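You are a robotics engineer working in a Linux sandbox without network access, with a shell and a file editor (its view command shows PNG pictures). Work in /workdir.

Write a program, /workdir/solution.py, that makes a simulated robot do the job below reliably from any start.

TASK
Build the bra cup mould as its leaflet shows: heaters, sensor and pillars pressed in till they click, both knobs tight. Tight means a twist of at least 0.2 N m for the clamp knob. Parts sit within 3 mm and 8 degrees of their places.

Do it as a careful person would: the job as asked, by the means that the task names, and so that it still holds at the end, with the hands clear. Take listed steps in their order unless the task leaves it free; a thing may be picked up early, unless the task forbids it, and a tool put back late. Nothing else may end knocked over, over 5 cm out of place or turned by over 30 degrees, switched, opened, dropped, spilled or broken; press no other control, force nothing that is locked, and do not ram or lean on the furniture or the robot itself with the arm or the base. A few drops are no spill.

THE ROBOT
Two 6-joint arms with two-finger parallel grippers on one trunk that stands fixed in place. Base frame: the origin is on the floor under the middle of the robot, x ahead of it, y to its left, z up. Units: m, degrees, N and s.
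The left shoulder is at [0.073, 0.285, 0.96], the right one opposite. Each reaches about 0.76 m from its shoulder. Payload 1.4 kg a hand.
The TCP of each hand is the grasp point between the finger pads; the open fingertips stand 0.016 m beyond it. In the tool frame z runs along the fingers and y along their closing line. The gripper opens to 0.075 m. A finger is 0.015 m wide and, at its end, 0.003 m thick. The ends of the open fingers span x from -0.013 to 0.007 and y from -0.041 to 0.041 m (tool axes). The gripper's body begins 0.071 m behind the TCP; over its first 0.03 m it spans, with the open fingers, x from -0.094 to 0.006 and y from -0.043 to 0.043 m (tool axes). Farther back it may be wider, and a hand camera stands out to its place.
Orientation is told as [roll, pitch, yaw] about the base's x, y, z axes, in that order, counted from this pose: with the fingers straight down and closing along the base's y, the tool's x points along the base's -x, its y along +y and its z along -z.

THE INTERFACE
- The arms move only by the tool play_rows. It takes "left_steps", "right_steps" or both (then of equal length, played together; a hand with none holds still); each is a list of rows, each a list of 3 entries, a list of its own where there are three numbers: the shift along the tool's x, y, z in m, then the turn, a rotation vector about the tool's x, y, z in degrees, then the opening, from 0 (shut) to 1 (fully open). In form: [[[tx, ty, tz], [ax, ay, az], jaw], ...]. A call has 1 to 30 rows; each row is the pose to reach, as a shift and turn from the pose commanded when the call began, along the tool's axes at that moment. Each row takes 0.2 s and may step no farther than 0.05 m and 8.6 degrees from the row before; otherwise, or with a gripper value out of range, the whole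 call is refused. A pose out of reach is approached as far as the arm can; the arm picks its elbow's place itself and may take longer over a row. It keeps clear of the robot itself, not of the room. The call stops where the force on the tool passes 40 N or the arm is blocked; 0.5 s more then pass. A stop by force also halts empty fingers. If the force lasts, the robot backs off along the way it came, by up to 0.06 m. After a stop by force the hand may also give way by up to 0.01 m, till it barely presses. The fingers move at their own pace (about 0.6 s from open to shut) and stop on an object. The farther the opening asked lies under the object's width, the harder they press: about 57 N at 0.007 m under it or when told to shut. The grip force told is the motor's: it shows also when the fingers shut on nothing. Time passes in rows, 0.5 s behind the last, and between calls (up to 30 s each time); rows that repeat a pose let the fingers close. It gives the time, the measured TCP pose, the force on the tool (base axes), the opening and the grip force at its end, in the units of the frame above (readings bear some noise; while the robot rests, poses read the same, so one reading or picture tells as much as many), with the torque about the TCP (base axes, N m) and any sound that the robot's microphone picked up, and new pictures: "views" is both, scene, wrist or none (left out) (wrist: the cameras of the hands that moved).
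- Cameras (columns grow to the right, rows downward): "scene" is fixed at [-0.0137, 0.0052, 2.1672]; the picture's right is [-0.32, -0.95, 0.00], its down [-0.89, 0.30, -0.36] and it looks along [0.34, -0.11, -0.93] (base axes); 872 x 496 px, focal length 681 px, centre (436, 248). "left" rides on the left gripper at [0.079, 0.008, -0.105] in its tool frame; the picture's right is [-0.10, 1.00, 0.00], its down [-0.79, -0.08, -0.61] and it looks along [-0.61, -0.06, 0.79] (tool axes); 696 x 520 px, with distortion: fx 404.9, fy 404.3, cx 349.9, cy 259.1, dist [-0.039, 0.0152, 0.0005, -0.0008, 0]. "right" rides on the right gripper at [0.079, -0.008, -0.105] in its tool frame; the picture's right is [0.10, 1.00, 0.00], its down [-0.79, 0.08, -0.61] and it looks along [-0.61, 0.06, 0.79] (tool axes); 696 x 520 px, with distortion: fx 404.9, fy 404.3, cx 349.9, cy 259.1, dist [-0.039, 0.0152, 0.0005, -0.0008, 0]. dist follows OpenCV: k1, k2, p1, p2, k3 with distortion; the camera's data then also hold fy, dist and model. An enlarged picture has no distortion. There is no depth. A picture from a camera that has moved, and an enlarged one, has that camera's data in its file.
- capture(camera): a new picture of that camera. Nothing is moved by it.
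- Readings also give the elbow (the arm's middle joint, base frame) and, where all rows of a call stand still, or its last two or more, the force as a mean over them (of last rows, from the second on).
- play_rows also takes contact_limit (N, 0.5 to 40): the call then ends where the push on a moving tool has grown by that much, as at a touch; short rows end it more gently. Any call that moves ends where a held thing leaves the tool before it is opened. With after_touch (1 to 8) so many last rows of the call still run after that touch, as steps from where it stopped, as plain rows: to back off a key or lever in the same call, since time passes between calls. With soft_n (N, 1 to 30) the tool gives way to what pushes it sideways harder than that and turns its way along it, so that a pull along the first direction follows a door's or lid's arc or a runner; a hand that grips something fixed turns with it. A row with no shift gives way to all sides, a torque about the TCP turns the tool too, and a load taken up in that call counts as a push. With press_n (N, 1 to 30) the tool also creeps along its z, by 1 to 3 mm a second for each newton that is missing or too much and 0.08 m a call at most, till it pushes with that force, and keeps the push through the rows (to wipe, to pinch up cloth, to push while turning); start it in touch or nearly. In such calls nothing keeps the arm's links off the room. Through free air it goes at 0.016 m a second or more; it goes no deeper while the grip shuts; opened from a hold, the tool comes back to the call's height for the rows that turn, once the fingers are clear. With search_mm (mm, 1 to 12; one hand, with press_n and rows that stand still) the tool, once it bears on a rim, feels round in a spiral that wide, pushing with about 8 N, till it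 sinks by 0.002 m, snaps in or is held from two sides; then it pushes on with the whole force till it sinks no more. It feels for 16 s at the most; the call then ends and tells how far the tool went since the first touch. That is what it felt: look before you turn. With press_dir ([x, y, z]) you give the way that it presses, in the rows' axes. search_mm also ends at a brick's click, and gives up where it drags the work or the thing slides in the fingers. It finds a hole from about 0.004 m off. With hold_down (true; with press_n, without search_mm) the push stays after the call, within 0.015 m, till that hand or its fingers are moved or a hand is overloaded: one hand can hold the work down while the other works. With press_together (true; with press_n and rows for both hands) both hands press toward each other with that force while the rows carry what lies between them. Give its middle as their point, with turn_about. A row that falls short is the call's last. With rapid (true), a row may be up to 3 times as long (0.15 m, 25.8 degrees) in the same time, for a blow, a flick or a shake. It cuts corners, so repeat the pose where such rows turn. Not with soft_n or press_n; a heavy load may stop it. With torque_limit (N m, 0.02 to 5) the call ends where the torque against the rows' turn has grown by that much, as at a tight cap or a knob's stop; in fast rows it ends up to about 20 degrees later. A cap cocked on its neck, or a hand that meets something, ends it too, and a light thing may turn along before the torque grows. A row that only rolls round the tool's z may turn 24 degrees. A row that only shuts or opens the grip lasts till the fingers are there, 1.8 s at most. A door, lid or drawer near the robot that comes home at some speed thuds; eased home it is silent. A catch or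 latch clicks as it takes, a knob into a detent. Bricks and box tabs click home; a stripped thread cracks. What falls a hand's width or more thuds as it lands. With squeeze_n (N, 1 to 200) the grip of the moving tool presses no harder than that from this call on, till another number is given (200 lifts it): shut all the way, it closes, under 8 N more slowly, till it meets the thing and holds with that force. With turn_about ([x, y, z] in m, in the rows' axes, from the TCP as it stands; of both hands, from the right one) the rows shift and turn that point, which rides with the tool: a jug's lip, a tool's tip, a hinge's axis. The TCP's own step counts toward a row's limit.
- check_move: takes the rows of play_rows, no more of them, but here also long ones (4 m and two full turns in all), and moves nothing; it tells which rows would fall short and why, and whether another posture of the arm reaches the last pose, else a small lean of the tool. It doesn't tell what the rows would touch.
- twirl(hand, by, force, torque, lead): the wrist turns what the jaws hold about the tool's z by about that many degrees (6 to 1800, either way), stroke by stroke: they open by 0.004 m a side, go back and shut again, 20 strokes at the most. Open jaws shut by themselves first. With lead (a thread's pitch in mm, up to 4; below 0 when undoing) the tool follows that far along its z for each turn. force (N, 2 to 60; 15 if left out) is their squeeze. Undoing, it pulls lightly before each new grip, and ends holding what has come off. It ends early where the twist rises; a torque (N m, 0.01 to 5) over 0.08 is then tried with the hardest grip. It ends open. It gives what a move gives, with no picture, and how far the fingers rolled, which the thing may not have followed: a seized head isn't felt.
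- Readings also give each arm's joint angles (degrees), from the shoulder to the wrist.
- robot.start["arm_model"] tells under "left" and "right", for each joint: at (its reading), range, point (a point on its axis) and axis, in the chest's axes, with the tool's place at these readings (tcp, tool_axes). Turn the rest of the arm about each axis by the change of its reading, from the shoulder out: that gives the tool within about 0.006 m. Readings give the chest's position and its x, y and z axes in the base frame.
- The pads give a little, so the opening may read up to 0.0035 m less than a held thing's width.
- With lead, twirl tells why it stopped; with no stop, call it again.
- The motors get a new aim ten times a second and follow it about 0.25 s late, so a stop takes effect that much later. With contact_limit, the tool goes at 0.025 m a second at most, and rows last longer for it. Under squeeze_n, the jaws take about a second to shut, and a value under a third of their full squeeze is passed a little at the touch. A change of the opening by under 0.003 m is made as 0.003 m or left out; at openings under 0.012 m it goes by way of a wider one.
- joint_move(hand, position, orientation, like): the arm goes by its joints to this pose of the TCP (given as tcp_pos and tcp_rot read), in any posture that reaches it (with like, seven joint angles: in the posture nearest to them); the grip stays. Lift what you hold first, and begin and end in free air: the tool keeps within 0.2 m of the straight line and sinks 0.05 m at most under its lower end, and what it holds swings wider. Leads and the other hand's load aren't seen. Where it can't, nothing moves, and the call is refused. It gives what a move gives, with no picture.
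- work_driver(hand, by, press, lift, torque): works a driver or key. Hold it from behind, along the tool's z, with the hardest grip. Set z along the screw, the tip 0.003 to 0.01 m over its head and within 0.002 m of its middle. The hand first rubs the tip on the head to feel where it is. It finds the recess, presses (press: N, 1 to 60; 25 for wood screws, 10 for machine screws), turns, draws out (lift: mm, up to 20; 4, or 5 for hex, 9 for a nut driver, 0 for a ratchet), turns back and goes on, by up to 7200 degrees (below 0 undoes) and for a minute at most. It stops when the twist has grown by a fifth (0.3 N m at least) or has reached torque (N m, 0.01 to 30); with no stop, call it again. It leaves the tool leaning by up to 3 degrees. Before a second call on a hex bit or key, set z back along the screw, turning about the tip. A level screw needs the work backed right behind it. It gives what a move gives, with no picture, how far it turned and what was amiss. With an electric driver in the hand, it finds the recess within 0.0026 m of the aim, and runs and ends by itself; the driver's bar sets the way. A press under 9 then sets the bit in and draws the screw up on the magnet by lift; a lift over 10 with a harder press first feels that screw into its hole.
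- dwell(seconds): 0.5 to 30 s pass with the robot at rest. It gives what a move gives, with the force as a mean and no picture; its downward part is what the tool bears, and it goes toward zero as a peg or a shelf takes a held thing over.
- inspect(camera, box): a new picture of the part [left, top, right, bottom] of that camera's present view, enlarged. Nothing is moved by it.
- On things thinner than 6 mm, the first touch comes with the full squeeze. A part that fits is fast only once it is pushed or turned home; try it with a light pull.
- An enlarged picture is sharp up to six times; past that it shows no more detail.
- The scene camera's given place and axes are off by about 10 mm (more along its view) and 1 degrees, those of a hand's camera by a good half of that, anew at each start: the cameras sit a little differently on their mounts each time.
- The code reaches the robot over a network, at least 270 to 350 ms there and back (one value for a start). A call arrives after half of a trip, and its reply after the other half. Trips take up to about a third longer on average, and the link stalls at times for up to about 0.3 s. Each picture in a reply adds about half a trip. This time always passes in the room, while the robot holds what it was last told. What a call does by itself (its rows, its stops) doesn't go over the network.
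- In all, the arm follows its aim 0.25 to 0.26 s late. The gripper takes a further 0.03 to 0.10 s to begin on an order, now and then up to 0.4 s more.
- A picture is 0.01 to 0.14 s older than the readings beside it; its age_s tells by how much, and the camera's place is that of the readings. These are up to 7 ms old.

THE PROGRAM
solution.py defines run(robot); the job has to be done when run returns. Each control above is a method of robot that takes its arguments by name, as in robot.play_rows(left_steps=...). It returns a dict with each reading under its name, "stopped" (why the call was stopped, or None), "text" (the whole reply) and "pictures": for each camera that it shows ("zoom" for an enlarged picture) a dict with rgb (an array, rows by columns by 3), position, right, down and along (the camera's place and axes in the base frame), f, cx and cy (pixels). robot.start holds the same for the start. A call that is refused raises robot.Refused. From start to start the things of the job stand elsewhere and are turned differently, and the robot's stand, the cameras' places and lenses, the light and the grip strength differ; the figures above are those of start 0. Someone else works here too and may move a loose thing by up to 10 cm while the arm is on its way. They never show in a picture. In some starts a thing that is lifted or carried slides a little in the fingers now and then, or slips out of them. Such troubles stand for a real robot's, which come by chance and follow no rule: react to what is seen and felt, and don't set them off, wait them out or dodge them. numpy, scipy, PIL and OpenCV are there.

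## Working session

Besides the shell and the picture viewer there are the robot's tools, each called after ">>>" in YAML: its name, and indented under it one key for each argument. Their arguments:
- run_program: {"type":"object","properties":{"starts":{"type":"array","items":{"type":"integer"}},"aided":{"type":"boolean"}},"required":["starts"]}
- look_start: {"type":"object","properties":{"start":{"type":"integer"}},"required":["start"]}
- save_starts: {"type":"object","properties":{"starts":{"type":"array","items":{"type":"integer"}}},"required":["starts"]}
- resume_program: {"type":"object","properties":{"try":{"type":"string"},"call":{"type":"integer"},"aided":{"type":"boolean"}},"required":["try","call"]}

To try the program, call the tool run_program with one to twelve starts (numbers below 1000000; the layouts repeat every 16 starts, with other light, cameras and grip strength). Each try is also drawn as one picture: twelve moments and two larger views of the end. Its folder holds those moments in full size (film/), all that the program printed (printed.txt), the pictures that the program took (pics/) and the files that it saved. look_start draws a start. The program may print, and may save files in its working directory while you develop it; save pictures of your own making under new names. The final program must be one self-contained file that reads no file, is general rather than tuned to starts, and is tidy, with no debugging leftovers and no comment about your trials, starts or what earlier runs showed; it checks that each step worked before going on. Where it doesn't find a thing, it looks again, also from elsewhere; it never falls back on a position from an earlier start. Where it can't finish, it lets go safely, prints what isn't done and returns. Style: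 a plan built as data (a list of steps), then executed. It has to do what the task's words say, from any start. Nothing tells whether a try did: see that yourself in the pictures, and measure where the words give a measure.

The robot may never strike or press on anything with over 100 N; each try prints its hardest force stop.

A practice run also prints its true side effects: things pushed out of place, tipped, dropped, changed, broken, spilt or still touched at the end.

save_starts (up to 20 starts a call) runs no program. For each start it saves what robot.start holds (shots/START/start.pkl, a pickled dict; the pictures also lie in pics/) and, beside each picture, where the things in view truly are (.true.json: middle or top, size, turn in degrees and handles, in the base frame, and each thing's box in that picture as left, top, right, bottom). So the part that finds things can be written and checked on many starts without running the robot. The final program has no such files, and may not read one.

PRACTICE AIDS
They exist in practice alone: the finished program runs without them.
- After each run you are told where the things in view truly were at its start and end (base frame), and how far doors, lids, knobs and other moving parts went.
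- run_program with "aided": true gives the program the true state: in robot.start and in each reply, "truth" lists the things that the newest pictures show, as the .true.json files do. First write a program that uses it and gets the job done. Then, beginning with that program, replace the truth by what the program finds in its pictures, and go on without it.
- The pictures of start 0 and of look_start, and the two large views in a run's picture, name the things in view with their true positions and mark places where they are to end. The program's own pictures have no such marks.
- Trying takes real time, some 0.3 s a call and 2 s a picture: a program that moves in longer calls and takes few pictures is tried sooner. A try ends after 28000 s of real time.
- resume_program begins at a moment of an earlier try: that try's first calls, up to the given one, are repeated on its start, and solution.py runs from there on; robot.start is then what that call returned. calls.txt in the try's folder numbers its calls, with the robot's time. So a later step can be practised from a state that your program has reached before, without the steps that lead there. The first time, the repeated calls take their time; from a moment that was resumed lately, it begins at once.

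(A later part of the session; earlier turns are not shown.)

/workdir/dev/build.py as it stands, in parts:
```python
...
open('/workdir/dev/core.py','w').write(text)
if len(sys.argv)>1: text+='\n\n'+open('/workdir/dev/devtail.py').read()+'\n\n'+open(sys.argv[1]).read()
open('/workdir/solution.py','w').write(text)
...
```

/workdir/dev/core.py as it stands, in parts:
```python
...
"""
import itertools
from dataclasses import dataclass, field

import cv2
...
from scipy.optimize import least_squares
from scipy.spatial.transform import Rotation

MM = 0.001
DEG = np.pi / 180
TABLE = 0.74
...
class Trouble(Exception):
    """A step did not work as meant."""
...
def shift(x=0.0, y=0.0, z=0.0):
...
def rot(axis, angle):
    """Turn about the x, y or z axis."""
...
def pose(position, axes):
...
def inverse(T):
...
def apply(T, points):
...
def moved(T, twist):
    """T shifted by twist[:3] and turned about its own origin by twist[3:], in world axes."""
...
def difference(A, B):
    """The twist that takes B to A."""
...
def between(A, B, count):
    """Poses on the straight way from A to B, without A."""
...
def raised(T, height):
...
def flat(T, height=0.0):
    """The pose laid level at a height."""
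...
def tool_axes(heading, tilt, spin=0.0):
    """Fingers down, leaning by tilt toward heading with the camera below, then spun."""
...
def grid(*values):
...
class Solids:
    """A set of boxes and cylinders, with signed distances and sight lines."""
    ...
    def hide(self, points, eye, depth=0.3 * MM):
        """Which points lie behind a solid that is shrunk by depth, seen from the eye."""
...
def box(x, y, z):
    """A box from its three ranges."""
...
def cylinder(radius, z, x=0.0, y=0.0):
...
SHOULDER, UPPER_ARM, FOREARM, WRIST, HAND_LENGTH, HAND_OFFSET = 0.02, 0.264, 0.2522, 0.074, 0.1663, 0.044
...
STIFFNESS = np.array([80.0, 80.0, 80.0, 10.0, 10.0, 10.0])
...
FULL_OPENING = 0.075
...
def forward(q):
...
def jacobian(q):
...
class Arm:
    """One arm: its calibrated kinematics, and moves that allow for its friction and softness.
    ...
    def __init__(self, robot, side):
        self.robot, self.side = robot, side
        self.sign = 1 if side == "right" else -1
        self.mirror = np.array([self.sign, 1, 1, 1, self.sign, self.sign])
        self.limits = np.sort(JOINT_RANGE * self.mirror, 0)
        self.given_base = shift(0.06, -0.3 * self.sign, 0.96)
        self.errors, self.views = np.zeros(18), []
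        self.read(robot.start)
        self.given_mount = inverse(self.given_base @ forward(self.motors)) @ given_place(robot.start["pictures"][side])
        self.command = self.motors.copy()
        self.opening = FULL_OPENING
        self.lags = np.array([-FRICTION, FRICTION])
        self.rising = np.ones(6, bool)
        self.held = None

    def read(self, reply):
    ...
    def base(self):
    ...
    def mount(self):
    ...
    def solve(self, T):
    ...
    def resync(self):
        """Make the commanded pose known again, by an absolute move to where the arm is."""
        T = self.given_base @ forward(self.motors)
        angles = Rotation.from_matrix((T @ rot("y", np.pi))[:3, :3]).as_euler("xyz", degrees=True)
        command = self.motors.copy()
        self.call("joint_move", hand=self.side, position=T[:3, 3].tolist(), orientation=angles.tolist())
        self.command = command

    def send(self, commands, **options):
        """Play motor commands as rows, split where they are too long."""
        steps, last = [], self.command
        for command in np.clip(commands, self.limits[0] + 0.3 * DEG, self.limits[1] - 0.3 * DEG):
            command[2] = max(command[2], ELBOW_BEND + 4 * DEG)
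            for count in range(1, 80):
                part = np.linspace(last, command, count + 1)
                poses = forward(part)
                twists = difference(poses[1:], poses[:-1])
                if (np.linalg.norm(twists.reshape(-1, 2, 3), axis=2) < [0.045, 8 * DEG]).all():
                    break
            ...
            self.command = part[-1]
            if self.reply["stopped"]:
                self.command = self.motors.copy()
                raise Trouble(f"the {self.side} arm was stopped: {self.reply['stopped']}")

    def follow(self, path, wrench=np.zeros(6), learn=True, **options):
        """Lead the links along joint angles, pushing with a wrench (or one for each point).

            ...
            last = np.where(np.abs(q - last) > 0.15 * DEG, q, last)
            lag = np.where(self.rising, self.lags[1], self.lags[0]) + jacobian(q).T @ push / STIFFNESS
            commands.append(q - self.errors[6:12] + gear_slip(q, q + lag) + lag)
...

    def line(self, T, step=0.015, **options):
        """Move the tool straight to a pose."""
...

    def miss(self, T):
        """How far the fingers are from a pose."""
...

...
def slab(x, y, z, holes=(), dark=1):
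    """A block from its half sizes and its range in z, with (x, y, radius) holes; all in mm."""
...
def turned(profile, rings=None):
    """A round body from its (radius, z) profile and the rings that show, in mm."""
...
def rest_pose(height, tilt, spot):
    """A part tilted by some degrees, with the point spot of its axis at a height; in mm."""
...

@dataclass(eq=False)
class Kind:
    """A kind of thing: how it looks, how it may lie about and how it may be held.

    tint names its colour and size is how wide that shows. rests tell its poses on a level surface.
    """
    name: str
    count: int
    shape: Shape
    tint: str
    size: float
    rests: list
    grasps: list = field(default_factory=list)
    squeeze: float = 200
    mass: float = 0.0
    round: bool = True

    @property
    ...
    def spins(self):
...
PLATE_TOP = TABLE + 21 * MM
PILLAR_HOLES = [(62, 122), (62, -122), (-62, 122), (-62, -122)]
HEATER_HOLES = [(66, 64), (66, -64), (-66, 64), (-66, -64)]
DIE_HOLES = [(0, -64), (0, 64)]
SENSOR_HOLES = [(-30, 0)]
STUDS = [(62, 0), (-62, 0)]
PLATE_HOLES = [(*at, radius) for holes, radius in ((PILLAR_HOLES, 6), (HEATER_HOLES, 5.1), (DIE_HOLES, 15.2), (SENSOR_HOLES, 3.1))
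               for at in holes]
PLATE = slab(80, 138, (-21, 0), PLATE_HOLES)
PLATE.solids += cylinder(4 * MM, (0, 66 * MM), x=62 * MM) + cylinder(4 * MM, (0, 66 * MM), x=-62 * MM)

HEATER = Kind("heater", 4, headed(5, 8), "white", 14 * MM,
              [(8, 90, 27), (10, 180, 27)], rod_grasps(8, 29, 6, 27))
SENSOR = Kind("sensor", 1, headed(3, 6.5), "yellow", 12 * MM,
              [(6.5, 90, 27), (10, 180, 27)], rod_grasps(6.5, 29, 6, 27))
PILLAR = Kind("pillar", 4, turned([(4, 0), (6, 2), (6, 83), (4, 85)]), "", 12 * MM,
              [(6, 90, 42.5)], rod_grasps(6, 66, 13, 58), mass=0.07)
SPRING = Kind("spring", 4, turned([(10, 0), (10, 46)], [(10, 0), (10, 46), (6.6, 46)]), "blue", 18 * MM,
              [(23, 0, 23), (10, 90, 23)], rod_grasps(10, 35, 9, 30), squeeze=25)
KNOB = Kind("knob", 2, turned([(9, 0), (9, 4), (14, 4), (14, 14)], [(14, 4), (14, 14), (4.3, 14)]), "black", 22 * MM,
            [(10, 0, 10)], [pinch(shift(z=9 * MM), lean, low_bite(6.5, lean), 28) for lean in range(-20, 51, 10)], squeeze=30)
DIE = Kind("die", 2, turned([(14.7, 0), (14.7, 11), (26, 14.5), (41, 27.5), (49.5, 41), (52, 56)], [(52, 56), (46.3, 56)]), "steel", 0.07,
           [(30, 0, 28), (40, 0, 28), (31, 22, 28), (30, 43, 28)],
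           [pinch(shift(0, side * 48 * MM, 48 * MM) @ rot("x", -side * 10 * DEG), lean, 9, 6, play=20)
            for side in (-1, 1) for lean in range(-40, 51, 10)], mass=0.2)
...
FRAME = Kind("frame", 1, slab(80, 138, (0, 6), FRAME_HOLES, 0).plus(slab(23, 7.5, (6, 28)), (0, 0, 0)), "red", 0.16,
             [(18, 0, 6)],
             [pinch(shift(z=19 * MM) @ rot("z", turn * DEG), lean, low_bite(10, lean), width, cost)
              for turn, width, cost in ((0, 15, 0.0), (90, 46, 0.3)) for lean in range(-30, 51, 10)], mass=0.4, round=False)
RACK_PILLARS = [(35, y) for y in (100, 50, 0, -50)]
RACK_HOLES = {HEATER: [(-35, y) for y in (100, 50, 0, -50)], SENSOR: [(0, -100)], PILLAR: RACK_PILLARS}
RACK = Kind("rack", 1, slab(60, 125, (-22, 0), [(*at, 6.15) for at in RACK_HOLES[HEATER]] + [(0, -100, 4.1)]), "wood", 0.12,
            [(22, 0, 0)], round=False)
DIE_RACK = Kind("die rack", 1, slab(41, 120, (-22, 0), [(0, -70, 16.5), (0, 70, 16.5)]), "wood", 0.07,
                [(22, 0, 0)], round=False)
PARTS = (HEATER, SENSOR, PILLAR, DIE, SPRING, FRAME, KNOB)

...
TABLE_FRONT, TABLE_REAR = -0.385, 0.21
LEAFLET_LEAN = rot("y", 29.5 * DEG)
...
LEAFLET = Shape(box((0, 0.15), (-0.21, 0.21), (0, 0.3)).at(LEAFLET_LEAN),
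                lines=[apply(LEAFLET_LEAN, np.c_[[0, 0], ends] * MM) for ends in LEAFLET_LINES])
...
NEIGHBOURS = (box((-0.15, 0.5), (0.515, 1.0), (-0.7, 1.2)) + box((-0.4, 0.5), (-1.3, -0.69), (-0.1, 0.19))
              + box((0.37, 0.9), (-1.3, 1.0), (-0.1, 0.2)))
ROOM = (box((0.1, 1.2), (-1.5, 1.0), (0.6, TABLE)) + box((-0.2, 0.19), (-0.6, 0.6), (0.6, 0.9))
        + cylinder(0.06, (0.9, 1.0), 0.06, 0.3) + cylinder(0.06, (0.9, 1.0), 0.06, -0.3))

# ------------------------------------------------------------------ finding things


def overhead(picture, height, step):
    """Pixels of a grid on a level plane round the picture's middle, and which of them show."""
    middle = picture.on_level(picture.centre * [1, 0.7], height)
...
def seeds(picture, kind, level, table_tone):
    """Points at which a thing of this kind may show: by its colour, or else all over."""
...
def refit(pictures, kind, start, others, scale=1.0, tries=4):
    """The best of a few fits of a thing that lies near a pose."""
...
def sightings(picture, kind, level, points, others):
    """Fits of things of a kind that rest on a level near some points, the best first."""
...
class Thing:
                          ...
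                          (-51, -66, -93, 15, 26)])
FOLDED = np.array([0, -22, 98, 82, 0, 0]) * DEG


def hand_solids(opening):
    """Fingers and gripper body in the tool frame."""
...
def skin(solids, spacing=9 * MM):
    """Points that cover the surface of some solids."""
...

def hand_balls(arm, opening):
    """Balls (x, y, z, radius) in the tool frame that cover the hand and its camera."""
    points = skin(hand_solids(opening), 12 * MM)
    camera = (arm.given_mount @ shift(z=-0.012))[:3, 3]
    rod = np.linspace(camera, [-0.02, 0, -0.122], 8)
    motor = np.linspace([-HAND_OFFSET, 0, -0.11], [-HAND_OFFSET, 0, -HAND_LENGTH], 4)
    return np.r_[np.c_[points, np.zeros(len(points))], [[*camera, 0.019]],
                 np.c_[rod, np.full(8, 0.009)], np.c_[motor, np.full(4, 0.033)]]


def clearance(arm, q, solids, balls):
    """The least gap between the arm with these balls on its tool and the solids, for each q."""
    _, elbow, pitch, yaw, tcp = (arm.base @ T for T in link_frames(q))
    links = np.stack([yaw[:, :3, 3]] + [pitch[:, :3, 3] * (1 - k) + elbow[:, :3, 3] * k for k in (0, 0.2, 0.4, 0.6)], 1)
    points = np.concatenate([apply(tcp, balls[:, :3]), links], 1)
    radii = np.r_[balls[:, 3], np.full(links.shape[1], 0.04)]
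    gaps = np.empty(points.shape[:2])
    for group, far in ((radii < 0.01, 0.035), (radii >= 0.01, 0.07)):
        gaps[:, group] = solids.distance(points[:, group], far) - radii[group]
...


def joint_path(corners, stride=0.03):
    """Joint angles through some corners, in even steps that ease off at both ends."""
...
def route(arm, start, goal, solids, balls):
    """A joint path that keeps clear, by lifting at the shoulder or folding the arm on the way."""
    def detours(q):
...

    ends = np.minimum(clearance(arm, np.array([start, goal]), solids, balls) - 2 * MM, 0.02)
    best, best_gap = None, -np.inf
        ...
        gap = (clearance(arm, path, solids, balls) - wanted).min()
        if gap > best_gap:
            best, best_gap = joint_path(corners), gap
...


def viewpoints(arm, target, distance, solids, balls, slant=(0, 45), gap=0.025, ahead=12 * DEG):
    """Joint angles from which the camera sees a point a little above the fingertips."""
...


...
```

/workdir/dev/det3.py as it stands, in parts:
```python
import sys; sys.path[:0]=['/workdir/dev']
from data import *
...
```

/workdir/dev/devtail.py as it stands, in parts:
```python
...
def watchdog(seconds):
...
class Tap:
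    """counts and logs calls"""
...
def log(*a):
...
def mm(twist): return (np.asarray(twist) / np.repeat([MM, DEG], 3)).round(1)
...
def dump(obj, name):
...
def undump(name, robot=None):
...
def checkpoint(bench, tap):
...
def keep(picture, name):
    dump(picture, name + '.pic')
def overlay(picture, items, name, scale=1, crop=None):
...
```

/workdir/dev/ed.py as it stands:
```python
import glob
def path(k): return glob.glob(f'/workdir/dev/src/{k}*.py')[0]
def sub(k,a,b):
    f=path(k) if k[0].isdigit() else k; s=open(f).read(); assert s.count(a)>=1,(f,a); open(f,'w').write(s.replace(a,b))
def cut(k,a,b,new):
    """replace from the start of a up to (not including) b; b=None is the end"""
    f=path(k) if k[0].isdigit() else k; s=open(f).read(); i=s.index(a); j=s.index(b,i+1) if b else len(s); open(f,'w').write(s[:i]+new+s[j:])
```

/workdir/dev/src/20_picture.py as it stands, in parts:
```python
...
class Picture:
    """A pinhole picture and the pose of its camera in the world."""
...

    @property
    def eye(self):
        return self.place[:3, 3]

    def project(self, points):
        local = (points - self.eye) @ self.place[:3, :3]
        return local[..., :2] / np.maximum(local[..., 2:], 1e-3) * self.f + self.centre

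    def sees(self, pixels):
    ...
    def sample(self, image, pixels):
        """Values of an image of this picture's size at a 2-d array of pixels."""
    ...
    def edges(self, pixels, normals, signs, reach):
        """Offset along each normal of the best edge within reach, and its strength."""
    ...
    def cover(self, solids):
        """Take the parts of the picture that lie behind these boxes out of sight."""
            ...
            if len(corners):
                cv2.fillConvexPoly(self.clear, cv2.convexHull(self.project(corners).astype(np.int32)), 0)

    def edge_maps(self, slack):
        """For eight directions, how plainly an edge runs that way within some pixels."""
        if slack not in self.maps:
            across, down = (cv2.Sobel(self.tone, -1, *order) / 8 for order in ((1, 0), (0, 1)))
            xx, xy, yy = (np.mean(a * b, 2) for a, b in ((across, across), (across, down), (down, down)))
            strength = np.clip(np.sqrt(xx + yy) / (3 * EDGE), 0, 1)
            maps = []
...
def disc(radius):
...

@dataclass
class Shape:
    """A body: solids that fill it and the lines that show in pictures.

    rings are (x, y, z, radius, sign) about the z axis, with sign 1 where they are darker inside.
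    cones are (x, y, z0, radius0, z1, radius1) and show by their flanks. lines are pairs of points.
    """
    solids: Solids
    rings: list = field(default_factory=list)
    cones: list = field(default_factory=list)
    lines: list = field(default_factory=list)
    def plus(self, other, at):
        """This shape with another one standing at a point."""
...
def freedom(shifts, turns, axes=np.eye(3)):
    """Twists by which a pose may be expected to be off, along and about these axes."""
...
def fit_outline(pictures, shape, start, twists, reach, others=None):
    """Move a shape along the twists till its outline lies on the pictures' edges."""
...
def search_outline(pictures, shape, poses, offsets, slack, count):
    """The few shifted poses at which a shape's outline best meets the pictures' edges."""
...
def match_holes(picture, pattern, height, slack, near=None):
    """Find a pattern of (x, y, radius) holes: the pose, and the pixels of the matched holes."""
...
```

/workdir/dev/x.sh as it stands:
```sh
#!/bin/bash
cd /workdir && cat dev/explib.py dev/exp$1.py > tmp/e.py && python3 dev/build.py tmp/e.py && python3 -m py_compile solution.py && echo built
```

```bash
cd /workdir
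cat > tmp/p.py <<'EOF'
import sys; sys.path[:0]=['/workdir/dev']
from ed import *
# ---- arm
sub('30','''        self.held = None
''','''        self.held = self.grasp = None
        self.loaded = self.lost = False
''')
sub('30','''        self.command = command

''','''        self.command, self.lost = command, False

''')
sub('30','''            if self.reply["stopped"]:
                self.command = self.motors.copy()
                raise Trouble(f"the {self.side} arm was stopped: {self.reply['stopped']}")
''','''            self.heard += str(self.reply.get("heard") or "")
            if self.reply["stopped"] or "short by" in self.reply["text"]:
                self.command, self.lost = self.motors.copy(), True
                raise Trouble(f"the {self.side} arm was stopped: {self.reply['stopped'] or 'out of reach'}")

    def burden(self, q):
        """The wrench with which the tool bears what it carries."""
        if not self.loaded:
            return np.zeros(6)
        weight = 9.81 * self.held.kind.mass * Z
        lever = forward(q)[:3, :3] @ (inverse(self.grasp.pose) @ shift(z=self.held.kind.middle))[:3, 3]
        return np.r_[weight, np.cross(lever, weight)]
''')
sub('30','''        self.loaded = self.lost = False
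''','''        self.loaded = self.lost = False
        self.heard = ""
''')
sub('30',"jacobian(q).T @ push / STIFFNESS","jacobian(q).T @ (push + self.burden(q)) / STIFFNESS")
cut('30','    def line(','    def miss(','''    def reach(self, poses):
        path = self.solve(poses)
        if self.room(path).min() < -0.5 * DEG:
            raise Trouble(f"the {self.side} arm does not reach")
        return path

    def line(self, T, step=0.015, **options):
        """Move the tool straight to a pose."""
        twist = difference(T, self.tool)
        count = int(max(np.linalg.norm(twist[:3]) / step, np.linalg.norm(twist[3:]) / (5 * DEG))) + 1
        self.follow(self.reach(between(self.tool, T, count)), **options)

    def push(self, poses, forces):
        """Lead the tool through poses where it may touch things, with a force at each."""
        self.follow(self.reach(np.array(poses)), np.c_[forces, np.zeros((len(poses), 3))], learn=False)

    def relax(self):
        """Stop pushing, and bear no load."""
        self.loaded = False
        calm = self.motors + self.lags.mean(0)
        self.send(np.linspace(self.command, calm, 2 + int(np.abs(calm - self.command).max() / (3 * DEG)))[1:])

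''')
# ---- models
sub('40','''    @property
    def spread(self):''','''    @property
    def middle(self):
        return self.rests[0][2] * MM

    @property
    def spread(self):''')
cut('40','PLATE = slab(','HEATER = Kind','''STUD = turned([(4, 0), (4, 65), (3, 66)], [(4, 65)])
PLATE = Kind("plate", 1, slab(80, 138, (-21, 0), PLATE_HOLES).plus(STUD, (62 * MM, 0, 0)).plus(STUD, (-62 * MM, 0, 0)), "", 0.16,
             [(21, 0, 0)], round=False)
''')
sub('40','''PARTS = (''','''# Seats in a host: their places, the height of the part's lowest tip there and how deep it goes, in mm.
SEATS = {(PLATE, HEATER): (HEATER_HOLES, -17, 17), (PLATE, SENSOR): (SENSOR_HOLES, -17, 17),
         (PLATE, PILLAR): (PILLAR_HOLES, -16, 16), (PLATE, DIE): (DIE_HOLES, -10, 10),
         (PLATE, SPRING): (PILLAR_HOLES, 0, 69), (PLATE, FRAME): ([(0, 0)], 46, 23), (PLATE, KNOB): (STUDS, 58, 8),
         (RACK, HEATER): (RACK_HOLES[HEATER], -17, 17), (RACK, SENSOR): (RACK_HOLES[SENSOR], -17, 17),
         (RACK, PILLAR): (RACK_PILLARS, -17.5, 17.5), (DIE_RACK, DIE): ([(0, -70), (0, 70)], -10, 10)}
PARTS = (''')
cut('45','@dataclass(eq=False)\nclass Thing',None,'''@dataclass(eq=False)
class Thing:
    """A thing on the bench. It may sit in a host, and is done once it is fitted to the mould."""
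    kind: Kind
    pose: np.ndarray
    merit: float = 0.0
    host: "Thing" = None
    done: bool = False

    @property
    def solids(self):
        return self.kind.shape.solids.at(self.pose)

    @property
    def middle(self):
        return (self.pose @ shift(z=self.kind.middle))[:3, 3]
''')
# ---- motion
cut('50','def hand_balls','def clearance','''def hand_balls(arm, opening):
    """Balls (x, y, z, radius) in the tool frame that cover the hand and its camera with a margin."""
    points = np.unique(np.round(skin(hand_solids(opening), 14 * MM) / (2 * MM)), axis=0, return_index=True)[1]
    points = skin(hand_solids(opening), 14 * MM)[points]
    camera = (arm.given_mount @ shift(z=-0.012))[:3, 3]
    rod = np.linspace(camera, [-0.02, 0, -0.122], 8)
    motor = np.linspace([-HAND_OFFSET, 0, -0.11], [-HAND_OFFSET, 0, -HAND_LENGTH], 4)
    return np.r_[np.c_[points, np.clip(-0.05 * points[:, 2], 0, 4 * MM)], [[*camera, 0.021]],
                 np.c_[rod, np.full(8, 0.012)], np.c_[motor, np.full(4, 0.036)]]


def lowest(arm, q, balls):
    """The height of the lowest of the tool's balls, for each q."""
    tcp = arm.base @ forward(q)
    return np.min(tcp[..., 2, :3] @ balls[:, :3].T - balls[:, 3], -1) + tcp[..., 2, 3]


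''')
cut('50','    ends = np.minimum(clearance','        if gap > best_gap','''    ends = np.array([start, goal])
    end_gaps, end_heights = clearance(arm, ends, solids, balls) - 2 * MM, lowest(arm, ends, balls) - 3 * MM
    best, best_gap = None, -np.inf
    for up, down in sorted(itertools.product(range(6), repeat=2), key=sum):
        corners = np.array([start, detours(start)[up], detours(goal)[down], goal])
        path = joint_path(corners, 0.014)
        away = np.linalg.norm(forward(path)[:, None, :3, 3] - forward(ends)[:, :3, 3], axis=2)
        gap = (lowest(arm, path, balls) - np.minimum((end_heights + 0.5 * np.maximum(away - 0.02, 0)).min(1), TABLE + 0.07)).min()
        if gap > best_gap and arm.room(corners[1:3]).min() > min(0.0, arm.room(ends).min()) - 1e-9:
            gap = min(gap, (clearance(arm, path, solids, balls) - np.minimum((end_gaps + 0.2 * away).min(1), 0.02)).min())
        else:
            continue
''')
cut('50','def viewpoints',None,'''def viewpoints(arm, targets, distances, slants, solids, chance):
    """Joint angles, drawn by chance, from which the camera sees a target a little above the fingertips."""
    count = 6000
    heading, spin = chance.uniform(-np.pi, np.pi, (2, count))
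    cameras = (shift(*chance.choice(targets, count).T) @ tool_axes(heading, chance.uniform(*slants, count) * DEG, spin)
               @ shift(z=-chance.uniform(*distances, count)) @ rot("x", -14 * DEG))
    q = arm.solve(cameras @ inverse(arm.mount))
    q = q[arm.room(q) > 6 * DEG][:150]
    return q[clearance(arm, q, solids, hand_balls(arm, FULL_OPENING)) > 0.025]
''')
sub('50','''FOLDED = np.array([0, -22, 98, 82, 0, 0]) * DEG
''','''FOLDED = np.array([0, -22, 98, 82, 0, 0]) * DEG
FOLDED_ARM = box((-0.16, 0.31), (-0.075, 0.075), (0.09, 0.43))
''')
EOF
python3 tmp/p.py
cat > dev/src/60_bench.py <<'EOF'
# ------------------------------------------------------------------ the bench


class Bench:
    """What is known of the work table, and how the arms move over it and look at it."""

    def __init__(self, robot):
        self.arms = [Arm(robot, side) for side in ("right", "left")]
        self.mould = self.first_place = self.leaflet = None
        self.fixtures = Solids()
        self.unknown = box((0.22, 1.2), (-1.0, 0.7), (TABLE, 0.85))
        self.things = []
        self.spots = self.bare = None
        self.table_tones = {arm.side: [] for arm in self.arms}
        self.last_pictures = {}
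        self.chance = np.random.default_rng(0)

    def loose(self, kind):
        return [thing for thing in self.things if thing.kind is kind and not thing.done]

    def guests(self, host):
        return [thing for thing in self.things if thing.host is host]

    def solids(self, without=()):
        """Everything on the table."""
        return sum((thing.solids for thing in self.things if thing not in without and not self.holder(thing)), self.fixtures)

    def holder(self, thing):
        return next((arm for arm in self.arms if arm.held is thing), None)

    def other(self, arm):
        return self.arms[arm is self.arms[0]]

    def obstacles(self, arm, without=()):
        """All but the table top that this arm has to keep off."""
        return TRUNK + FOLDED_ARM.at(self.other(arm).given_base) + self.unknown + self.solids(without)

    def on_table(self, points, margin=0.0):
        x, y = apply(inverse(self.leaflet), points)[:, 0], apply(inverse(self.first_place), points)[:, 1]
        return (x > TABLE_FRONT + margin) & (x < TABLE_REAR - margin) & (y > -0.68 + margin) & (y < 0.5 - margin)

    def set_pose(self, thing, T):
        """Note a thing's pose; what sits in it goes along."""
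        for guest in self.guests(thing):
            guest.pose = T @ inverse(thing.pose) @ guest.pose
        thing.pose = T

    def shape_of(self, host):
        shape = host.kind.shape
        for guest in self.guests(host):
            shape = shape.plus(guest.kind.shape, (inverse(host.pose) @ guest.pose)[:3, 3])
        return shape

    # ---- moving

    def travel(self, arm, goal, opening=None):
        """Take an arm through free air to some joint angles, with the other one folded."""
        other = self.other(arm)
        if goal is not FOLDED and np.abs(other.joints - FOLDED).max() > 8 * DEG:
            self.travel(other, FOLDED)
        if arm.lost:
            arm.resync()
        opening = arm.opening if opening is None else opening
        balls = hand_balls(arm, max(arm.width, opening))
        if arm.held:
            load = skin(arm.held.kind.shape.solids.at(inverse(arm.grasp.pose)), max(9 * MM, arm.held.kind.size / 6))
            balls = np.r_[balls, np.c_[load, np.zeros(len(load))]]
        path = route(arm, arm.joints, goal, self.obstacles(arm), balls)
        if path is None:
            raise Trouble(f"the {arm.side} arm finds no free way")
        arm.opening = opening
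        arm.follow(path)

    def look(self, arm, box=None):
        picture = arm.look(box)
        picture.cover(hand_solids(arm.width).at(arm.tool))
        keep(picture, f"p{arm.robot.n}")  # dev
        return picture

    # ---- calibrating on the plate

    def see_plate(self, picture, slack):
        """The plate's pose as its holes show in this picture, or None."""
        holes = np.multiply(PLATE_HOLES, MM)
        T, matched = match_holes(picture, holes, PLATE_TOP, slack, self.mould.pose if self.mould else None)
        if len(matched) < 5:
            return None
        points = np.c_[holes[list(matched), :2], np.zeros(len(matched))]
        pixels, twists = np.array(list(matched.values())), freedom([30] * 3, [5] * 3)
        amounts = least_squares(lambda a: np.r_[(picture.project(apply(moved(T, twists @ a), points)) - pixels).ravel(), a],
                                np.zeros(6), loss="soft_l1").x
        fit = fit_outline([picture], PLATE.shape, moved(T, twists @ amounts), freedom([5] * 3, [1.5] * 3), 3 * MM)
        return fit.pose if fit.support > 0.55 else None

    def find_plate(self, arm):
        for x, y in ((0.52, -0.07), (0.45, -0.2), (0.62, -0.1), (0.45, 0.05)) * 2:
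            q = viewpoints(arm, [(x, y, PLATE_TOP)], (0.38, 0.44), (15, 45), self.obstacles(arm), self.chance)
            if len(q):
                self.travel(arm, q[np.abs(q - arm.joints).sum(1).argmin()])
                picture = self.look(arm)
                T = self.see_plate(picture, 0.2)
                if T is not None:
                    self.mould = Thing(PLATE, flat(T, PLATE_TOP), done=True)
                    self.things.append(self.mould)
                    arm.calibrate(self.mould.pose @ inverse(T) @ picture.place)
                    self.centre_on(arm)
                    return
        raise Trouble("the plate is not in sight")

    def centre_on(self, arm):
        """Shift and turn the world frame so that this arm's base lies where the robot tells it."""
        change = flat(arm.given_base) @ inverse(flat(arm.base @ rot("z", arm.errors[6])))
        self.mould.pose = change @ self.mould.pose
        arm.views = [(joints, change @ place) for joints, place in arm.views]
        arm.calibrate(arm.views.pop()[1])
        self.fixtures = (NEIGHBOURS + WIDE_LEAFLET).at(self.mould.pose)

    def calibrate(self, arm, count=9):
        """Look at the plate from postures that differ much and fit the arm's errors; give the pictures."""
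        taken, pictures = [arm.joints], []
        for attempt in range(2 * count):
            nearest = 0.36 - 0.035 * min(len(arm.views), 3)
            for farther in (0.0, 0.05, 0.1, 0.2):
                q = viewpoints(arm, [self.mould.middle], (nearest, nearest + 0.04 + farther), (0, 50 + 100 * farther),
                               self.obstacles(arm), self.chance)
                if len(q) > 20:
                    break
            if not len(q):
                break
            novelty = np.linalg.norm((q[:, None] - taken) * [2, 1, 1, 1, 1, 0.5], axis=2).min(1)
            steep = -(arm.base @ forward(q) @ arm.mount)[:, 2, 2]
            taken.append(q[np.argmax(novelty if arm.views else steep - 0.3 * np.abs(q[:, 4]) + attempt * novelty)])
            self.travel(arm, taken[-1])
            picture = self.look(arm)
            T = self.see_plate(picture, 0.2 if len(arm.views) < 3 else 0.06)
            log(arm.side, attempt, None if T is None else mm(difference(T, self.mould.pose)))  # dev
            if T is not None:
                arm.calibrate(self.mould.pose @ inverse(T) @ picture.place)
                pictures.append(picture)
                if arm is self.arms[0]:
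                    self.centre_on(arm)
            if len(arm.views) >= count:
                break
        if len(pictures) < 5:
            raise Trouble(f"the {arm.side} camera does not make out the plate")
        self.last_pictures[arm.side] = pictures[-1]
        return [Picture(p.rgb, p.f, p.centre, place).cover(p.screen.at(place @ inverse(p.place)))
                for p, (_, place) in zip(pictures, arm.views[-len(pictures):])]

    def find_leaflet(self, pictures):
        """Place the leaflet, and by it the table's edges."""
        offsets = np.stack(grid(np.arange(-0.05, 0.051, 0.003), np.arange(-0.08, 0.081, 0.004), [0.0]), 1)
        _, T = search_outline(pictures, LEAFLET, [flat(self.mould.pose, TABLE) @ shift(0.148)], offsets, 3 * MM, 1)[0]
        fit = fit_outline(pictures, LEAFLET, T, freedom([3, 3, 1], [0.1, 1, 0.3]), 4 * MM)
        log("leaflet", fit.support, fit.count, mm(difference(fit.pose, self.mould.pose)))  # dev
        self.leaflet, self.first_place = flat(fit.pose, TABLE), self.mould.pose
        self.fixtures = NEIGHBOURS.at(self.mould.pose)
        self.fixtures += LEAFLET.solids.at(self.leaflet) if fit.support > 0.35 else WIDE_LEAFLET.at(self.mould.pose)
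        spots = np.stack(grid(np.arange(0.1, 1.1, 0.015), np.arange(-1.0, 0.7, 0.015), [TABLE]), 1)
        self.spots = spots[self.on_table(spots, -0.03) & (self.fixtures.distance(spots) > 0.005)]
        self.bare = np.zeros(len(self.spots))

    # ---- finding the parts

    def sight(self, picture, eye, axes):
        """How well a camera like this picture's would show each spot of the table from a place."""
        rays = self.spots + 0.015 * Z - eye
        length = np.linalg.norm(rays, axis=1)
        pixels = picture.project(picture.eye + rays @ axes @ picture.place[:3, :3].T)
        return (picture.sees(pixels) * picture.sample(picture.open_view, pixels[None])[0]
                * np.clip((-rays[:, 2] / length - 0.35) / 0.35, 0, 1) * np.clip((0.6 - length) / 0.17, 0, 1))

    def scan(self, need, least):
        """Pictures from the places that show most of the spots that need a look."""
        need = need * (self.solids().distance(self.spots + 0.01 * Z) > 0)
        arm = max(self.arms, key=lambda arm: np.abs(arm.joints - FOLDED).max())
        for _ in range(24):
            options = []
            for hand in (arm, self.other(arm)) if need.max() > 0.3 else ():
                q = viewpoints(hand, self.spots[need > 0.3], (0.3, 0.45), (0, 48), self.obstacles(hand), self.chance)
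                for joints, camera in zip(q, hand.base @ forward(q) @ hand.mount):
                    gain = np.minimum(need, self.sight(self.last_pictures[hand.side], camera[:3, 3], camera[:3, :3])).sum()
                    options.append((gain / (1 + 0.08 * np.abs(joints - hand.joints).sum() + 0.6 * (hand is not arm)), hand, joints))
            if not options or max(option[0] for option in options) < least:
                return
            _, arm, joints = max(options, key=lambda option: option[0])
            self.travel(arm, joints, FULL_OPENING)
            picture = self.look(arm)
            shown = self.sight(picture, picture.eye, picture.place[:3, :3])
            hidden = self.solids().hide(self.spots + 0.01 * Z, picture.eye)
            need = np.maximum(0, need - shown * np.where(hidden, 0.4, 1.0))
            self.note_table(picture, arm, (shown > 0) & ~hidden)
            yield picture, arm

    def note_table(self, picture, arm, shown):
        """Learn the table's colour, and which of its spots are bare."""
        tones = picture.sample(picture.tone, picture.project(self.spots)[None])[0]
        self.table_tones[arm.side].extend(tones[shown & self.on_table(self.spots, 0.02) & (np.ptp(tones, axis=1) < 0.35)])
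        hue = np.ptp(tones - np.median(self.table_tones[arm.side], 0), axis=1)
        self.bare += shown * np.where(hue < 0.12, 1.0, -1.0)

    def detect(self, picture, arm, kind, level=TABLE):
        """Note the things of a kind that a picture shows on a level."""
        others = self.solids(self.loose(kind) + (self.loose(DIE_RACK) if kind is DIE else self.loose(DIE) * (kind is DIE_RACK)))
        points = seeds(picture, kind, level, np.median(self.table_tones[arm.side], 0))
        points = points[self.on_table(points, -0.04) & (others.distance(points) > 2 * MM)]
        points = points[~others.hide(points, picture.eye)]
        if level > TABLE:
            points = points[others.distance(points * [1, 1, 0] + level * Z) < 2 * MM]
        for fit in sightings(picture, kind, level, points[:15] if kind.tint and kind is not DIE else points, others):
            thing = Thing(kind, fit.pose, fit.merit)
            hull = np.r_[skin(thing.solids), [thing.middle]]
            twins = [twin for twin in self.loose(kind) if twin.solids.distance(hull).min() < -1.5 * MM
                     or np.linalg.norm(twin.middle - thing.middle) < 0.7 * kind.size]
            if (fit.support > 0.55 and fit.count > 20 and np.mean(others.distance(hull) < -3 * MM) < 0.02
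                    and all(twin.merit < fit.merit and not twin.host for twin in twins)):
                self.things = [other for other in self.things if other not in twins] + [thing]

    def missing(self, kind):
        return kind.count - sum(thing.kind is kind and (thing.done or thing.merit > SURE) for thing in self.things)

    def survey(self):
        """Look over the whole table, and again while something is missing."""
        kinds = (RACK, FRAME, DIE, DIE_RACK, SPRING, KNOB, SENSOR, HEATER)
        for again in range(3):
            need = np.ones(len(self.spots))
            views = list(self.scan(need, 6 + 10 * again))
            for kind in kinds:
                for picture, arm in views if self.missing(kind) > 0 else ():
                    self.detect(picture, arm, kind)
                found = sorted(self.loose(kind), key=lambda thing: -thing.merit)
                self.things = [thing for thing in self.things if thing not in found[kind.count + kind.round:]]
                if found and not kind.round:
                    found[0].pose = refit([p for p, _ in views], kind, found[0].pose, self.solids(found)).pose
                if kind is RACK and found and not self.guests(found[0]):
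                    self.things += [Thing(PILLAR, place.pose, 2 * SURE, found[0]) for place in self.seats(found[0], PILLAR)]
            log("survey", len(views), [(t.kind.name, round(t.merit, 2), (t.middle / MM).round()) for t in self.things])  # dev
            if all(self.missing(kind) <= 0 for kind in kinds if kind is not DIE_RACK):
                break
        self.unknown = Solids()

    def search(self, kind, near):
        """Look for a thing that is not where it was: first round that place, then all over."""
        distance = np.linalg.norm(self.spots[:, :2] - near[:2], axis=1)
        for need, least in ((1.0 * (distance < 0.15), 2), (np.ones(len(distance)), 8), (1.0 * (distance < 0.25), 2)):
            for picture, arm in self.scan(need, least):
                for level in (TABLE, PLATE_TOP):
                    self.detect(picture, arm, kind, level)
                    if self.missing(kind) <= 0:
                        return

    def seats(self, host, kind):
        """The host's seats for a kind that are still free."""
        places, height, depth = SEATS[host.kind, kind]
        seats = [Place(host.pose @ shift(x * MM, y * MM, height * MM), depth * MM, host) for x, y in places]
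        return [seat for seat in seats if all(np.linalg.norm((thing.pose - seat.pose)[:2, 3]) > 0.01 or self.holder(thing)
                                              for thing in self.things if thing.kind is kind)]
EOF
rm dev/src/70_bench.py
cat > dev/src/70_planning.py <<'EOF'
# ------------------------------------------------------------------ choosing grasps

BACK = shift(z=-0.055)
HOVER = 0.022
LEG_COST = 2.5


def free_places(bench, thing, keep_off=None):
    """Places where a thing may be put down for a while: bare spots of the table and holes of the racks."""
    kind = thing.kind
    radius = np.hypot(*skin(kind.shape.solids)[:, :2].T).max() if kind.size > 0.03 else 0.025
    others = bench.solids([thing]) + (keep_off or Solids())
    gaps = np.minimum(others.distance(bench.spots + 0.012 * Z, 0.2), others.distance(bench.spots + 0.05 * Z, 0.2)) - radius
    flawed = bench.spots[(bench.bare <= 0) & (bench.solids().distance(bench.spots) > 0.025)]
    gaps = np.minimum(gaps, cKDTree(flawed).query(bench.spots)[0] - 0.5 * radius)
    gaps[~bench.on_table(bench.spots, 0.035)] = 0
    places = []
    while gaps.max() > 0.008:
        spot = bench.spots[np.minimum(gaps, 0.05).argmax()]
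        for rest in kind.rests[:1]:
            headings = np.arange(0, 360 if kind.round else 180, 30 if rest[1] or not kind.round else 360) * DEG
            places += [Place(T, cost=1.2 * np.exp(-gaps.max() / 0.02)) for T in shift(*spot) @ rot("z", headings) @ rest_pose(*rest)]
        gaps[np.linalg.norm(bench.spots - spot, axis=1) < 0.09] = 0
    for rack in bench.loose(RACK) + bench.loose(DIE_RACK):
        if (rack.kind, kind) in SEATS:
            places += [replace(seat, cost=0.8) for seat in bench.seats(rack, kind)]
    return places


def stations(tools, depth):
    """The tool's poses at a place, drawn back from it, and lifted off it."""
    return np.array([tools, tools @ BACK, raised(tools, depth + HOVER)])


def reach_costs(arm, tools, depths):
    """What it costs an arm to work with its tool at these poses, whatever stands round them."""
    costs = np.full(tools.shape[:-2], np.inf)
    tilt = np.arccos(np.clip(-tools[..., 2, 2], -1, 1))
    camera = tools[..., 2, 3] + tools[..., 2, :3] @ arm.mount[:3, 3]
    hopeful = (tilt < 63 * DEG) & (camera > TABLE + 0.02) & (np.linalg.norm(tools[..., :2, 3] - arm.base[:2, 3], axis=-1) < 0.76)
    depths = np.broadcast_to(depths, costs.shape)[hopeful]
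    room = arm.room(arm.solve(stations(tools[hopeful], depths))).min(0)
    flat_view = np.maximum(0, (tools[hopeful] @ arm.mount)[:, 2, 2] + 0.5)
    costs[hopeful] = np.where(room > 3 * DEG, np.exp(-room / (8 * DEG)) + np.where(depths > 0, 1.0, 0.3)
                              * ((tilt[hopeful] / (45 * DEG)) ** 2 + flat_view), np.inf)
    return costs


def room_costs(bench, arm, thing, grasp, tools, depth):
    """What it costs to work with the tool at these poses among all that stands there."""
    costs = reach_costs(arm, tools, depth)
    balls = hand_balls(arm, grasp.opening)
    costs[np.min(tools[:, 2, :3] @ balls[:, :3].T - balls[:, 3], 1) + tools[:, 2, 3] < TABLE - 1.2 * MM] = np.inf
    hopeful = np.flatnonzero(np.isfinite(costs))
    if len(hopeful):
        tools = tools[hopeful]
        poses = np.r_[stations(tools, depth), [tools @ shift(z=-0.025), raised(tools, depth / 2 + 0.008)]]
        gaps = clearance(arm, arm.solve(poses.reshape(-1, 4, 4)), bench.obstacles(arm, [thing]), balls).reshape(len(poses), -1).min(0)
        costs[hopeful] += np.where(gaps > 0.8 * MM, 2.5 * np.exp(-np.abs(gaps) / (3.5 * MM)), np.inf)
    return costs


@dataclass
class Leg:
    """One carry: by which arm and grasp, with which spin of the thing, to where, and the whole way's cost."""
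    arm: Arm
    grasp: Grasp
    spin: np.ndarray
    place: Place
    cost: float


def plan_leg(bench, thing, goals, stops):
    """The first leg of the cheapest way that takes a thing to one of the goals, perhaps by way of stops."""
    kind = thing.kind
    places = [Place(thing.pose, 0.02 if thing.host or kind is DIE else 0.0)] + goals + stops
    poses, depths, fees = (np.array([getattr(place, name) for place in places]) for name in ("pose", "depth", "cost"))
    tools = poses[:, None, None] @ (kind.spins @ np.array([grasp.pose for grasp in kind.grasps])[:, None])
    ways = list(itertools.product(bench.arms, kind.grasps))
    costs = np.concatenate([reach_costs(arm, tools, depths[:, None, None]) for arm in bench.arms], 1)
    way_fees = LEG_COST + np.array([grasp.cost for _, grasp in ways])
    is_goal = np.array([False] + [True] * len(goals) + [False] * len(stops))
    checked = set()
    for _ in range(600):
        best, ahead = costs.min(2), np.where(is_goal, 0.0, np.inf)
        for _ in range(4):
            arrival = best + (ahead + fees)[:, None]
            departure = best + arrival[1:].min(0) + way_fees
            ahead = np.where(is_goal, 0.0, departure.min(1))
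        if not np.isfinite(ahead[0]):
            return None
        chain, at = [], 0
        while not is_goal[at] and len(chain) < 8:
            way = departure[at].argmin()
            chain += [(at, way), (at := 1 + arrival[1:, way].argmin(), way)]
        if checked.issuperset(chain):
            log("plan", kind.name, round(ahead[0], 1), len(checked), [(at, ways[w][0].side[0], w % len(kind.grasps), round(best[at, w], 1)) for at, w in chain])  # dev
            return Leg(*ways[chain[0][1]], kind.spins[costs[chain[0]].argmin()], places[chain[1][0]], ahead[0])
        for at, way in set(chain) - checked:
            costs[at, way] = room_costs(bench, ways[way][0], thing, ways[way][1], tools[at, way % len(kind.grasps)], depths[at])
            checked.add((at, way))
    return None
EOF
cat > tmp/p.py <<'EOF'
import sys; sys.path[:0]=['/workdir/dev']
from ed import *
sub('00','from dataclasses import dataclass, field','from dataclasses import dataclass, field, replace')
sub('00','from scipy.spatial.transform','from scipy.spatial import cKDTree\nfrom scipy.spatial.transform')
cut('40','ROOM = (',None,'''WIDE_LEAFLET = box((0, 0.15), (-0.28, 0.28), (0, 0.3)).at(shift(0.11, 0, -0.021) @ LEAFLET_LEAN)
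TRUNK = box((-0.2, 0.19), (-0.6, 0.6), (0.6, 0.9)) + cylinder(0.06, (0.9, 1.0), 0.06, 0.3) + cylinder(0.06, (0.9, 1.0), 0.06, -0.3)
''')
s=open(path('45')).read()+'''

@dataclass
class Place:
    """Where a thing may be put: its pose, how deep it goes into which host there, and a cost."""
    pose: np.ndarray
    depth: float = 0.0
    host: Thing = None
    cost: float = 0.0
'''
s=s.replace('''finding things

''','''finding things

SURE = 1.05  # the merit of a fit above which it hardly ever is a mistake

''',1)
open(path('45'),'w').write(s)
sub('20','''self.project(corners).astype(np.int32)), 0)
''','''self.project(corners).astype(np.int32)), 0)
        return self

    @cached_property
    def open_view(self):
        """Where a small thing shows whole."""
        return cv2.erode(self.clear, disc(24))
''')
sub('00','import itertools\nfrom dataclasses import dataclass, field, replace','import itertools\nfrom dataclasses import dataclass, field, replace\nfrom functools import cached_property')
EOF
python3 tmp/p.py
python3 - <<'EOF'
s=open('/workdir/dev/devtail.py').read()
s=s.replace('''    dump(picture, name + '.pic')''','''    dump((cv2.imencode('.jpg', picture.rgb, [1, 96])[1], picture.f, picture.centre, picture.place, picture.screen), name + '.pic')
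def unkeep(name):
    j, f, c, place, screen = undump(name)
    return Picture(cv2.imdecode(j, 1), f, c, place).cover(screen)''')
open('/workdir/dev/devtail.py','w').write(s)
EOF
cat > dev/exp9.py <<'EOF'
def run(robot):
    watchdog(1500)
    tap = Tap(robot); B = Bench(tap); R, L = B.arms
    for a in (R, L): a.resync()
    for a in (L, R): B.travel(a, FOLDED)
    B.find_plate(R)
    pics = B.calibrate(R) + B.calibrate(L)
    for a in B.arms: log(a.side, mm(a.errors[:6]), a.errors[6:12] / DEG, mm(a.errors[12:]))
    B.find_leaflet(pics)
    B.survey()
    for a in (L, R): B.travel(a, FOLDED)
    checkpoint(B, tap); print('checkpoint', tap.n, {k.name: B.missing(k) for k in PARTS + (RACK, DIE_RACK) if B.missing(k)}, 'cpu', round(time.process_time()))
EOF
cat > dev/explib.py <<'EOF'
def resume(robot, n, run):
    tap = Tap(robot, n); B = undump(f'/workdir/runs/{run}/cp{n}.pkl', tap); return tap, B, B.arms[0], B.arms[1]
EOF
dev/x.sh 9; df -h /workdir | tail -1; du -sh runs
```

```text
1529 lines
built
/dev/vda        252G  3.3G   78G   5% /
1.8G	runs
```

>>> run_program:
  starts: [9,5]
  aided: true

```text
start 9: the program ran to its end; ended at 339 s after 112 calls; force stops 0; side effects: none; picture: runs/020_start9/film.png
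truly, at the start (base frame, m): die spring middle [0.448, -0.502, 0.763], turned 6.0 degrees; die spring middle [0.424, -0.321, 0.763], turned 25.0 degrees; die spring middle [0.752, -0.446, 0.763], turned 146.0 degrees; die spring middle [0.415, -0.66, 0.763], turned 41.0 degrees; cup die middle [0.405, 0.244, 0.77], turned -40.0 degrees; cup die middle [0.469, 0.091, 0.78], turned -94.0 degrees; clamp frame middle [0.637, 0.13, 0.766], turned -95.0 degrees; guide pillar middle [0.67, -0.374, 0.787], turned -89.0 degrees; guide pillar middle [0.671, -0.424, 0.787], turned -89.0 degrees; guide pillar middle [0.672, -0.474, 0.787], turned -89.0 degrees; guide pillar middle [0.673, -0.524, 0.787], turned -89.0 degrees; heater cartridge middle [0.449, -0.46, 0.748], turned 72.0 degrees; heater cartridge middle [0.527, -0.561, 0.748], turned -63.0 degrees; heater cartridge middle [0.434, -0.599, 0.748], turned -152.0 degrees; heater cartridge middle [0.721, -0.385, 0.748], turned 158.0 degrees; heat sensor middle [0.515, -0.478, 0.746], turned -20.0 degrees
truly, at the end (base frame, m): die spring middle [0.448, -0.502, 0.763], turned 6.0 degrees; die spring middle [0.424, -0.321, 0.763], turned 25.0 degrees; die spring middle [0.752, -0.446, 0.763], turned 146.0 degrees; die spring middle [0.415, -0.66, 0.763], turned 41.0 degrees; cup die middle [0.405, 0.244, 0.77], turned -40.0 degrees; cup die middle [0.469, 0.091, 0.78], turned -94.0 degrees; clamp frame middle [0.637, 0.13, 0.766], turned -95.0 degrees; guide pillar middle [0.67, -0.374, 0.787], turned -89.0 degrees; guide pillar middle [0.671, -0.424, 0.787], turned -89.0 degrees; guide pillar middle [0.672, -0.474, 0.787], turned -89.0 degrees; guide pillar middle [0.673, -0.524, 0.787], turned -89.0 degrees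; heater cartridge middle [0.449, -0.46, 0.748], turned 72.0 degrees; heater cartridge middle [0.527, -0.561, 0.748], turned -63.0 degrees; heater cartridge middle [0.434, -0.599, 0.748], turned -152.0 degrees; heater cartridge middle [0.721, -0.385, 0.748], turned 158.0 degrees; heat sensor middle [0.515, -0.478, 0.746], turned -20.0 degrees
checkpoint 112 {} cpu 35

start 5: the program crashed; ended at 222 s after 81 calls; force stops 0; side effects: none; picture: runs/020_start5/film.png
truly, at the start (base frame, m): die spring middle [0.351, -0.407, 0.763], turned 136.0 degrees; die spring middle [0.598, -0.678, 0.763], turned 114.0 degrees; die spring middle [0.369, -0.175, 0.763], turned 51.0 degrees; die spring middle [0.371, -0.499, 0.763], turned -9.0 degrees; cup die middle [0.311, 0.242, 0.77], turned 72.0 degrees; cup die middle [0.3, 0.021, 0.771], turned -23.0 degrees; clamp frame middle [0.572, 0.223, 0.765], turned 83.0 degrees; guide pillar middle [0.542, -0.405, 0.787], turned -89.0 degrees; guide pillar middle [0.542, -0.455, 0.787], turned -89.0 degrees; guide pillar middle [0.542, -0.505, 0.787], turned -89.0 degrees; guide pillar middle [0.543, -0.555, 0.787], turned -89.0 degrees; heater cartridge middle [0.409, -0.531, 0.748], turned 5.0 degrees; heater cartridge middle [0.342, -0.455, 0.748], turned 108.0 degrees; heater cartridge middle [0.333, -0.254, 0.748], turned -146.0 degrees; heater cartridge middle [0.304, -0.322, 0.748], turned -135.0 degrees; heat sensor middle [0.38, -0.64, 0.746], turned 4.0 degrees
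truly, at the end (base frame, m): die spring middle [0.351, -0.407, 0.763], turned 136.0 degrees; die spring middle [0.598, -0.678, 0.763], turned 114.0 degrees; die spring middle [0.369, -0.175, 0.763], turned 51.0 degrees; die spring middle [0.371, -0.499, 0.763], turned -9.0 degrees; cup die middle [0.311, 0.242, 0.77], turned 72.0 degrees; cup die middle [0.3, 0.021, 0.771], turned -23.0 degrees; clamp frame middle [0.572, 0.223, 0.765], turned 83.0 degrees; guide pillar middle [0.542, -0.405, 0.787], turned -89.0 degrees; guide pillar middle [0.542, -0.455, 0.787], turned -89.0 degrees; guide pillar middle [0.542, -0.505, 0.787], turned -89.0 degrees; guide pillar middle [0.543, -0.555, 0.787], turned -89.0 degrees; heater cartridge middle [0.409, -0.531, 0.748], turned 5.0 degrees; heater cartridge middle [0.342, -0.455, 0.748], turned 108.0 degrees; heater cartridge middle [0.304, -0.322, 0.748], turned -135.0 degrees; heat sensor middle [0.38, -0.64, 0.746], turned 4.0 degrees; clamp knob middle [0.356, -0.585, 0.747], turned 156.0 degrees
Traceback (most recent call last):
  File "solution.py", line 1527, in run
    B.survey()
    ~~~~~~~~^^
  File "solution.py", line 1323, in survey
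    views = list(self.scan(need, 6 + 10 * again))
  File "solution.py", line 1283, in scan
    self.travel(arm, joints, FULL_OPENING)
    ~~~~~~~~~~~^^^^^^^^^^^^^^^^^^^^^^^^^^^
  File "solution.py", line 1166, in travel
    raise Trouble(f"the {arm.side} arm finds no free way")
<run_path>.Trouble: the left arm finds no free way
```

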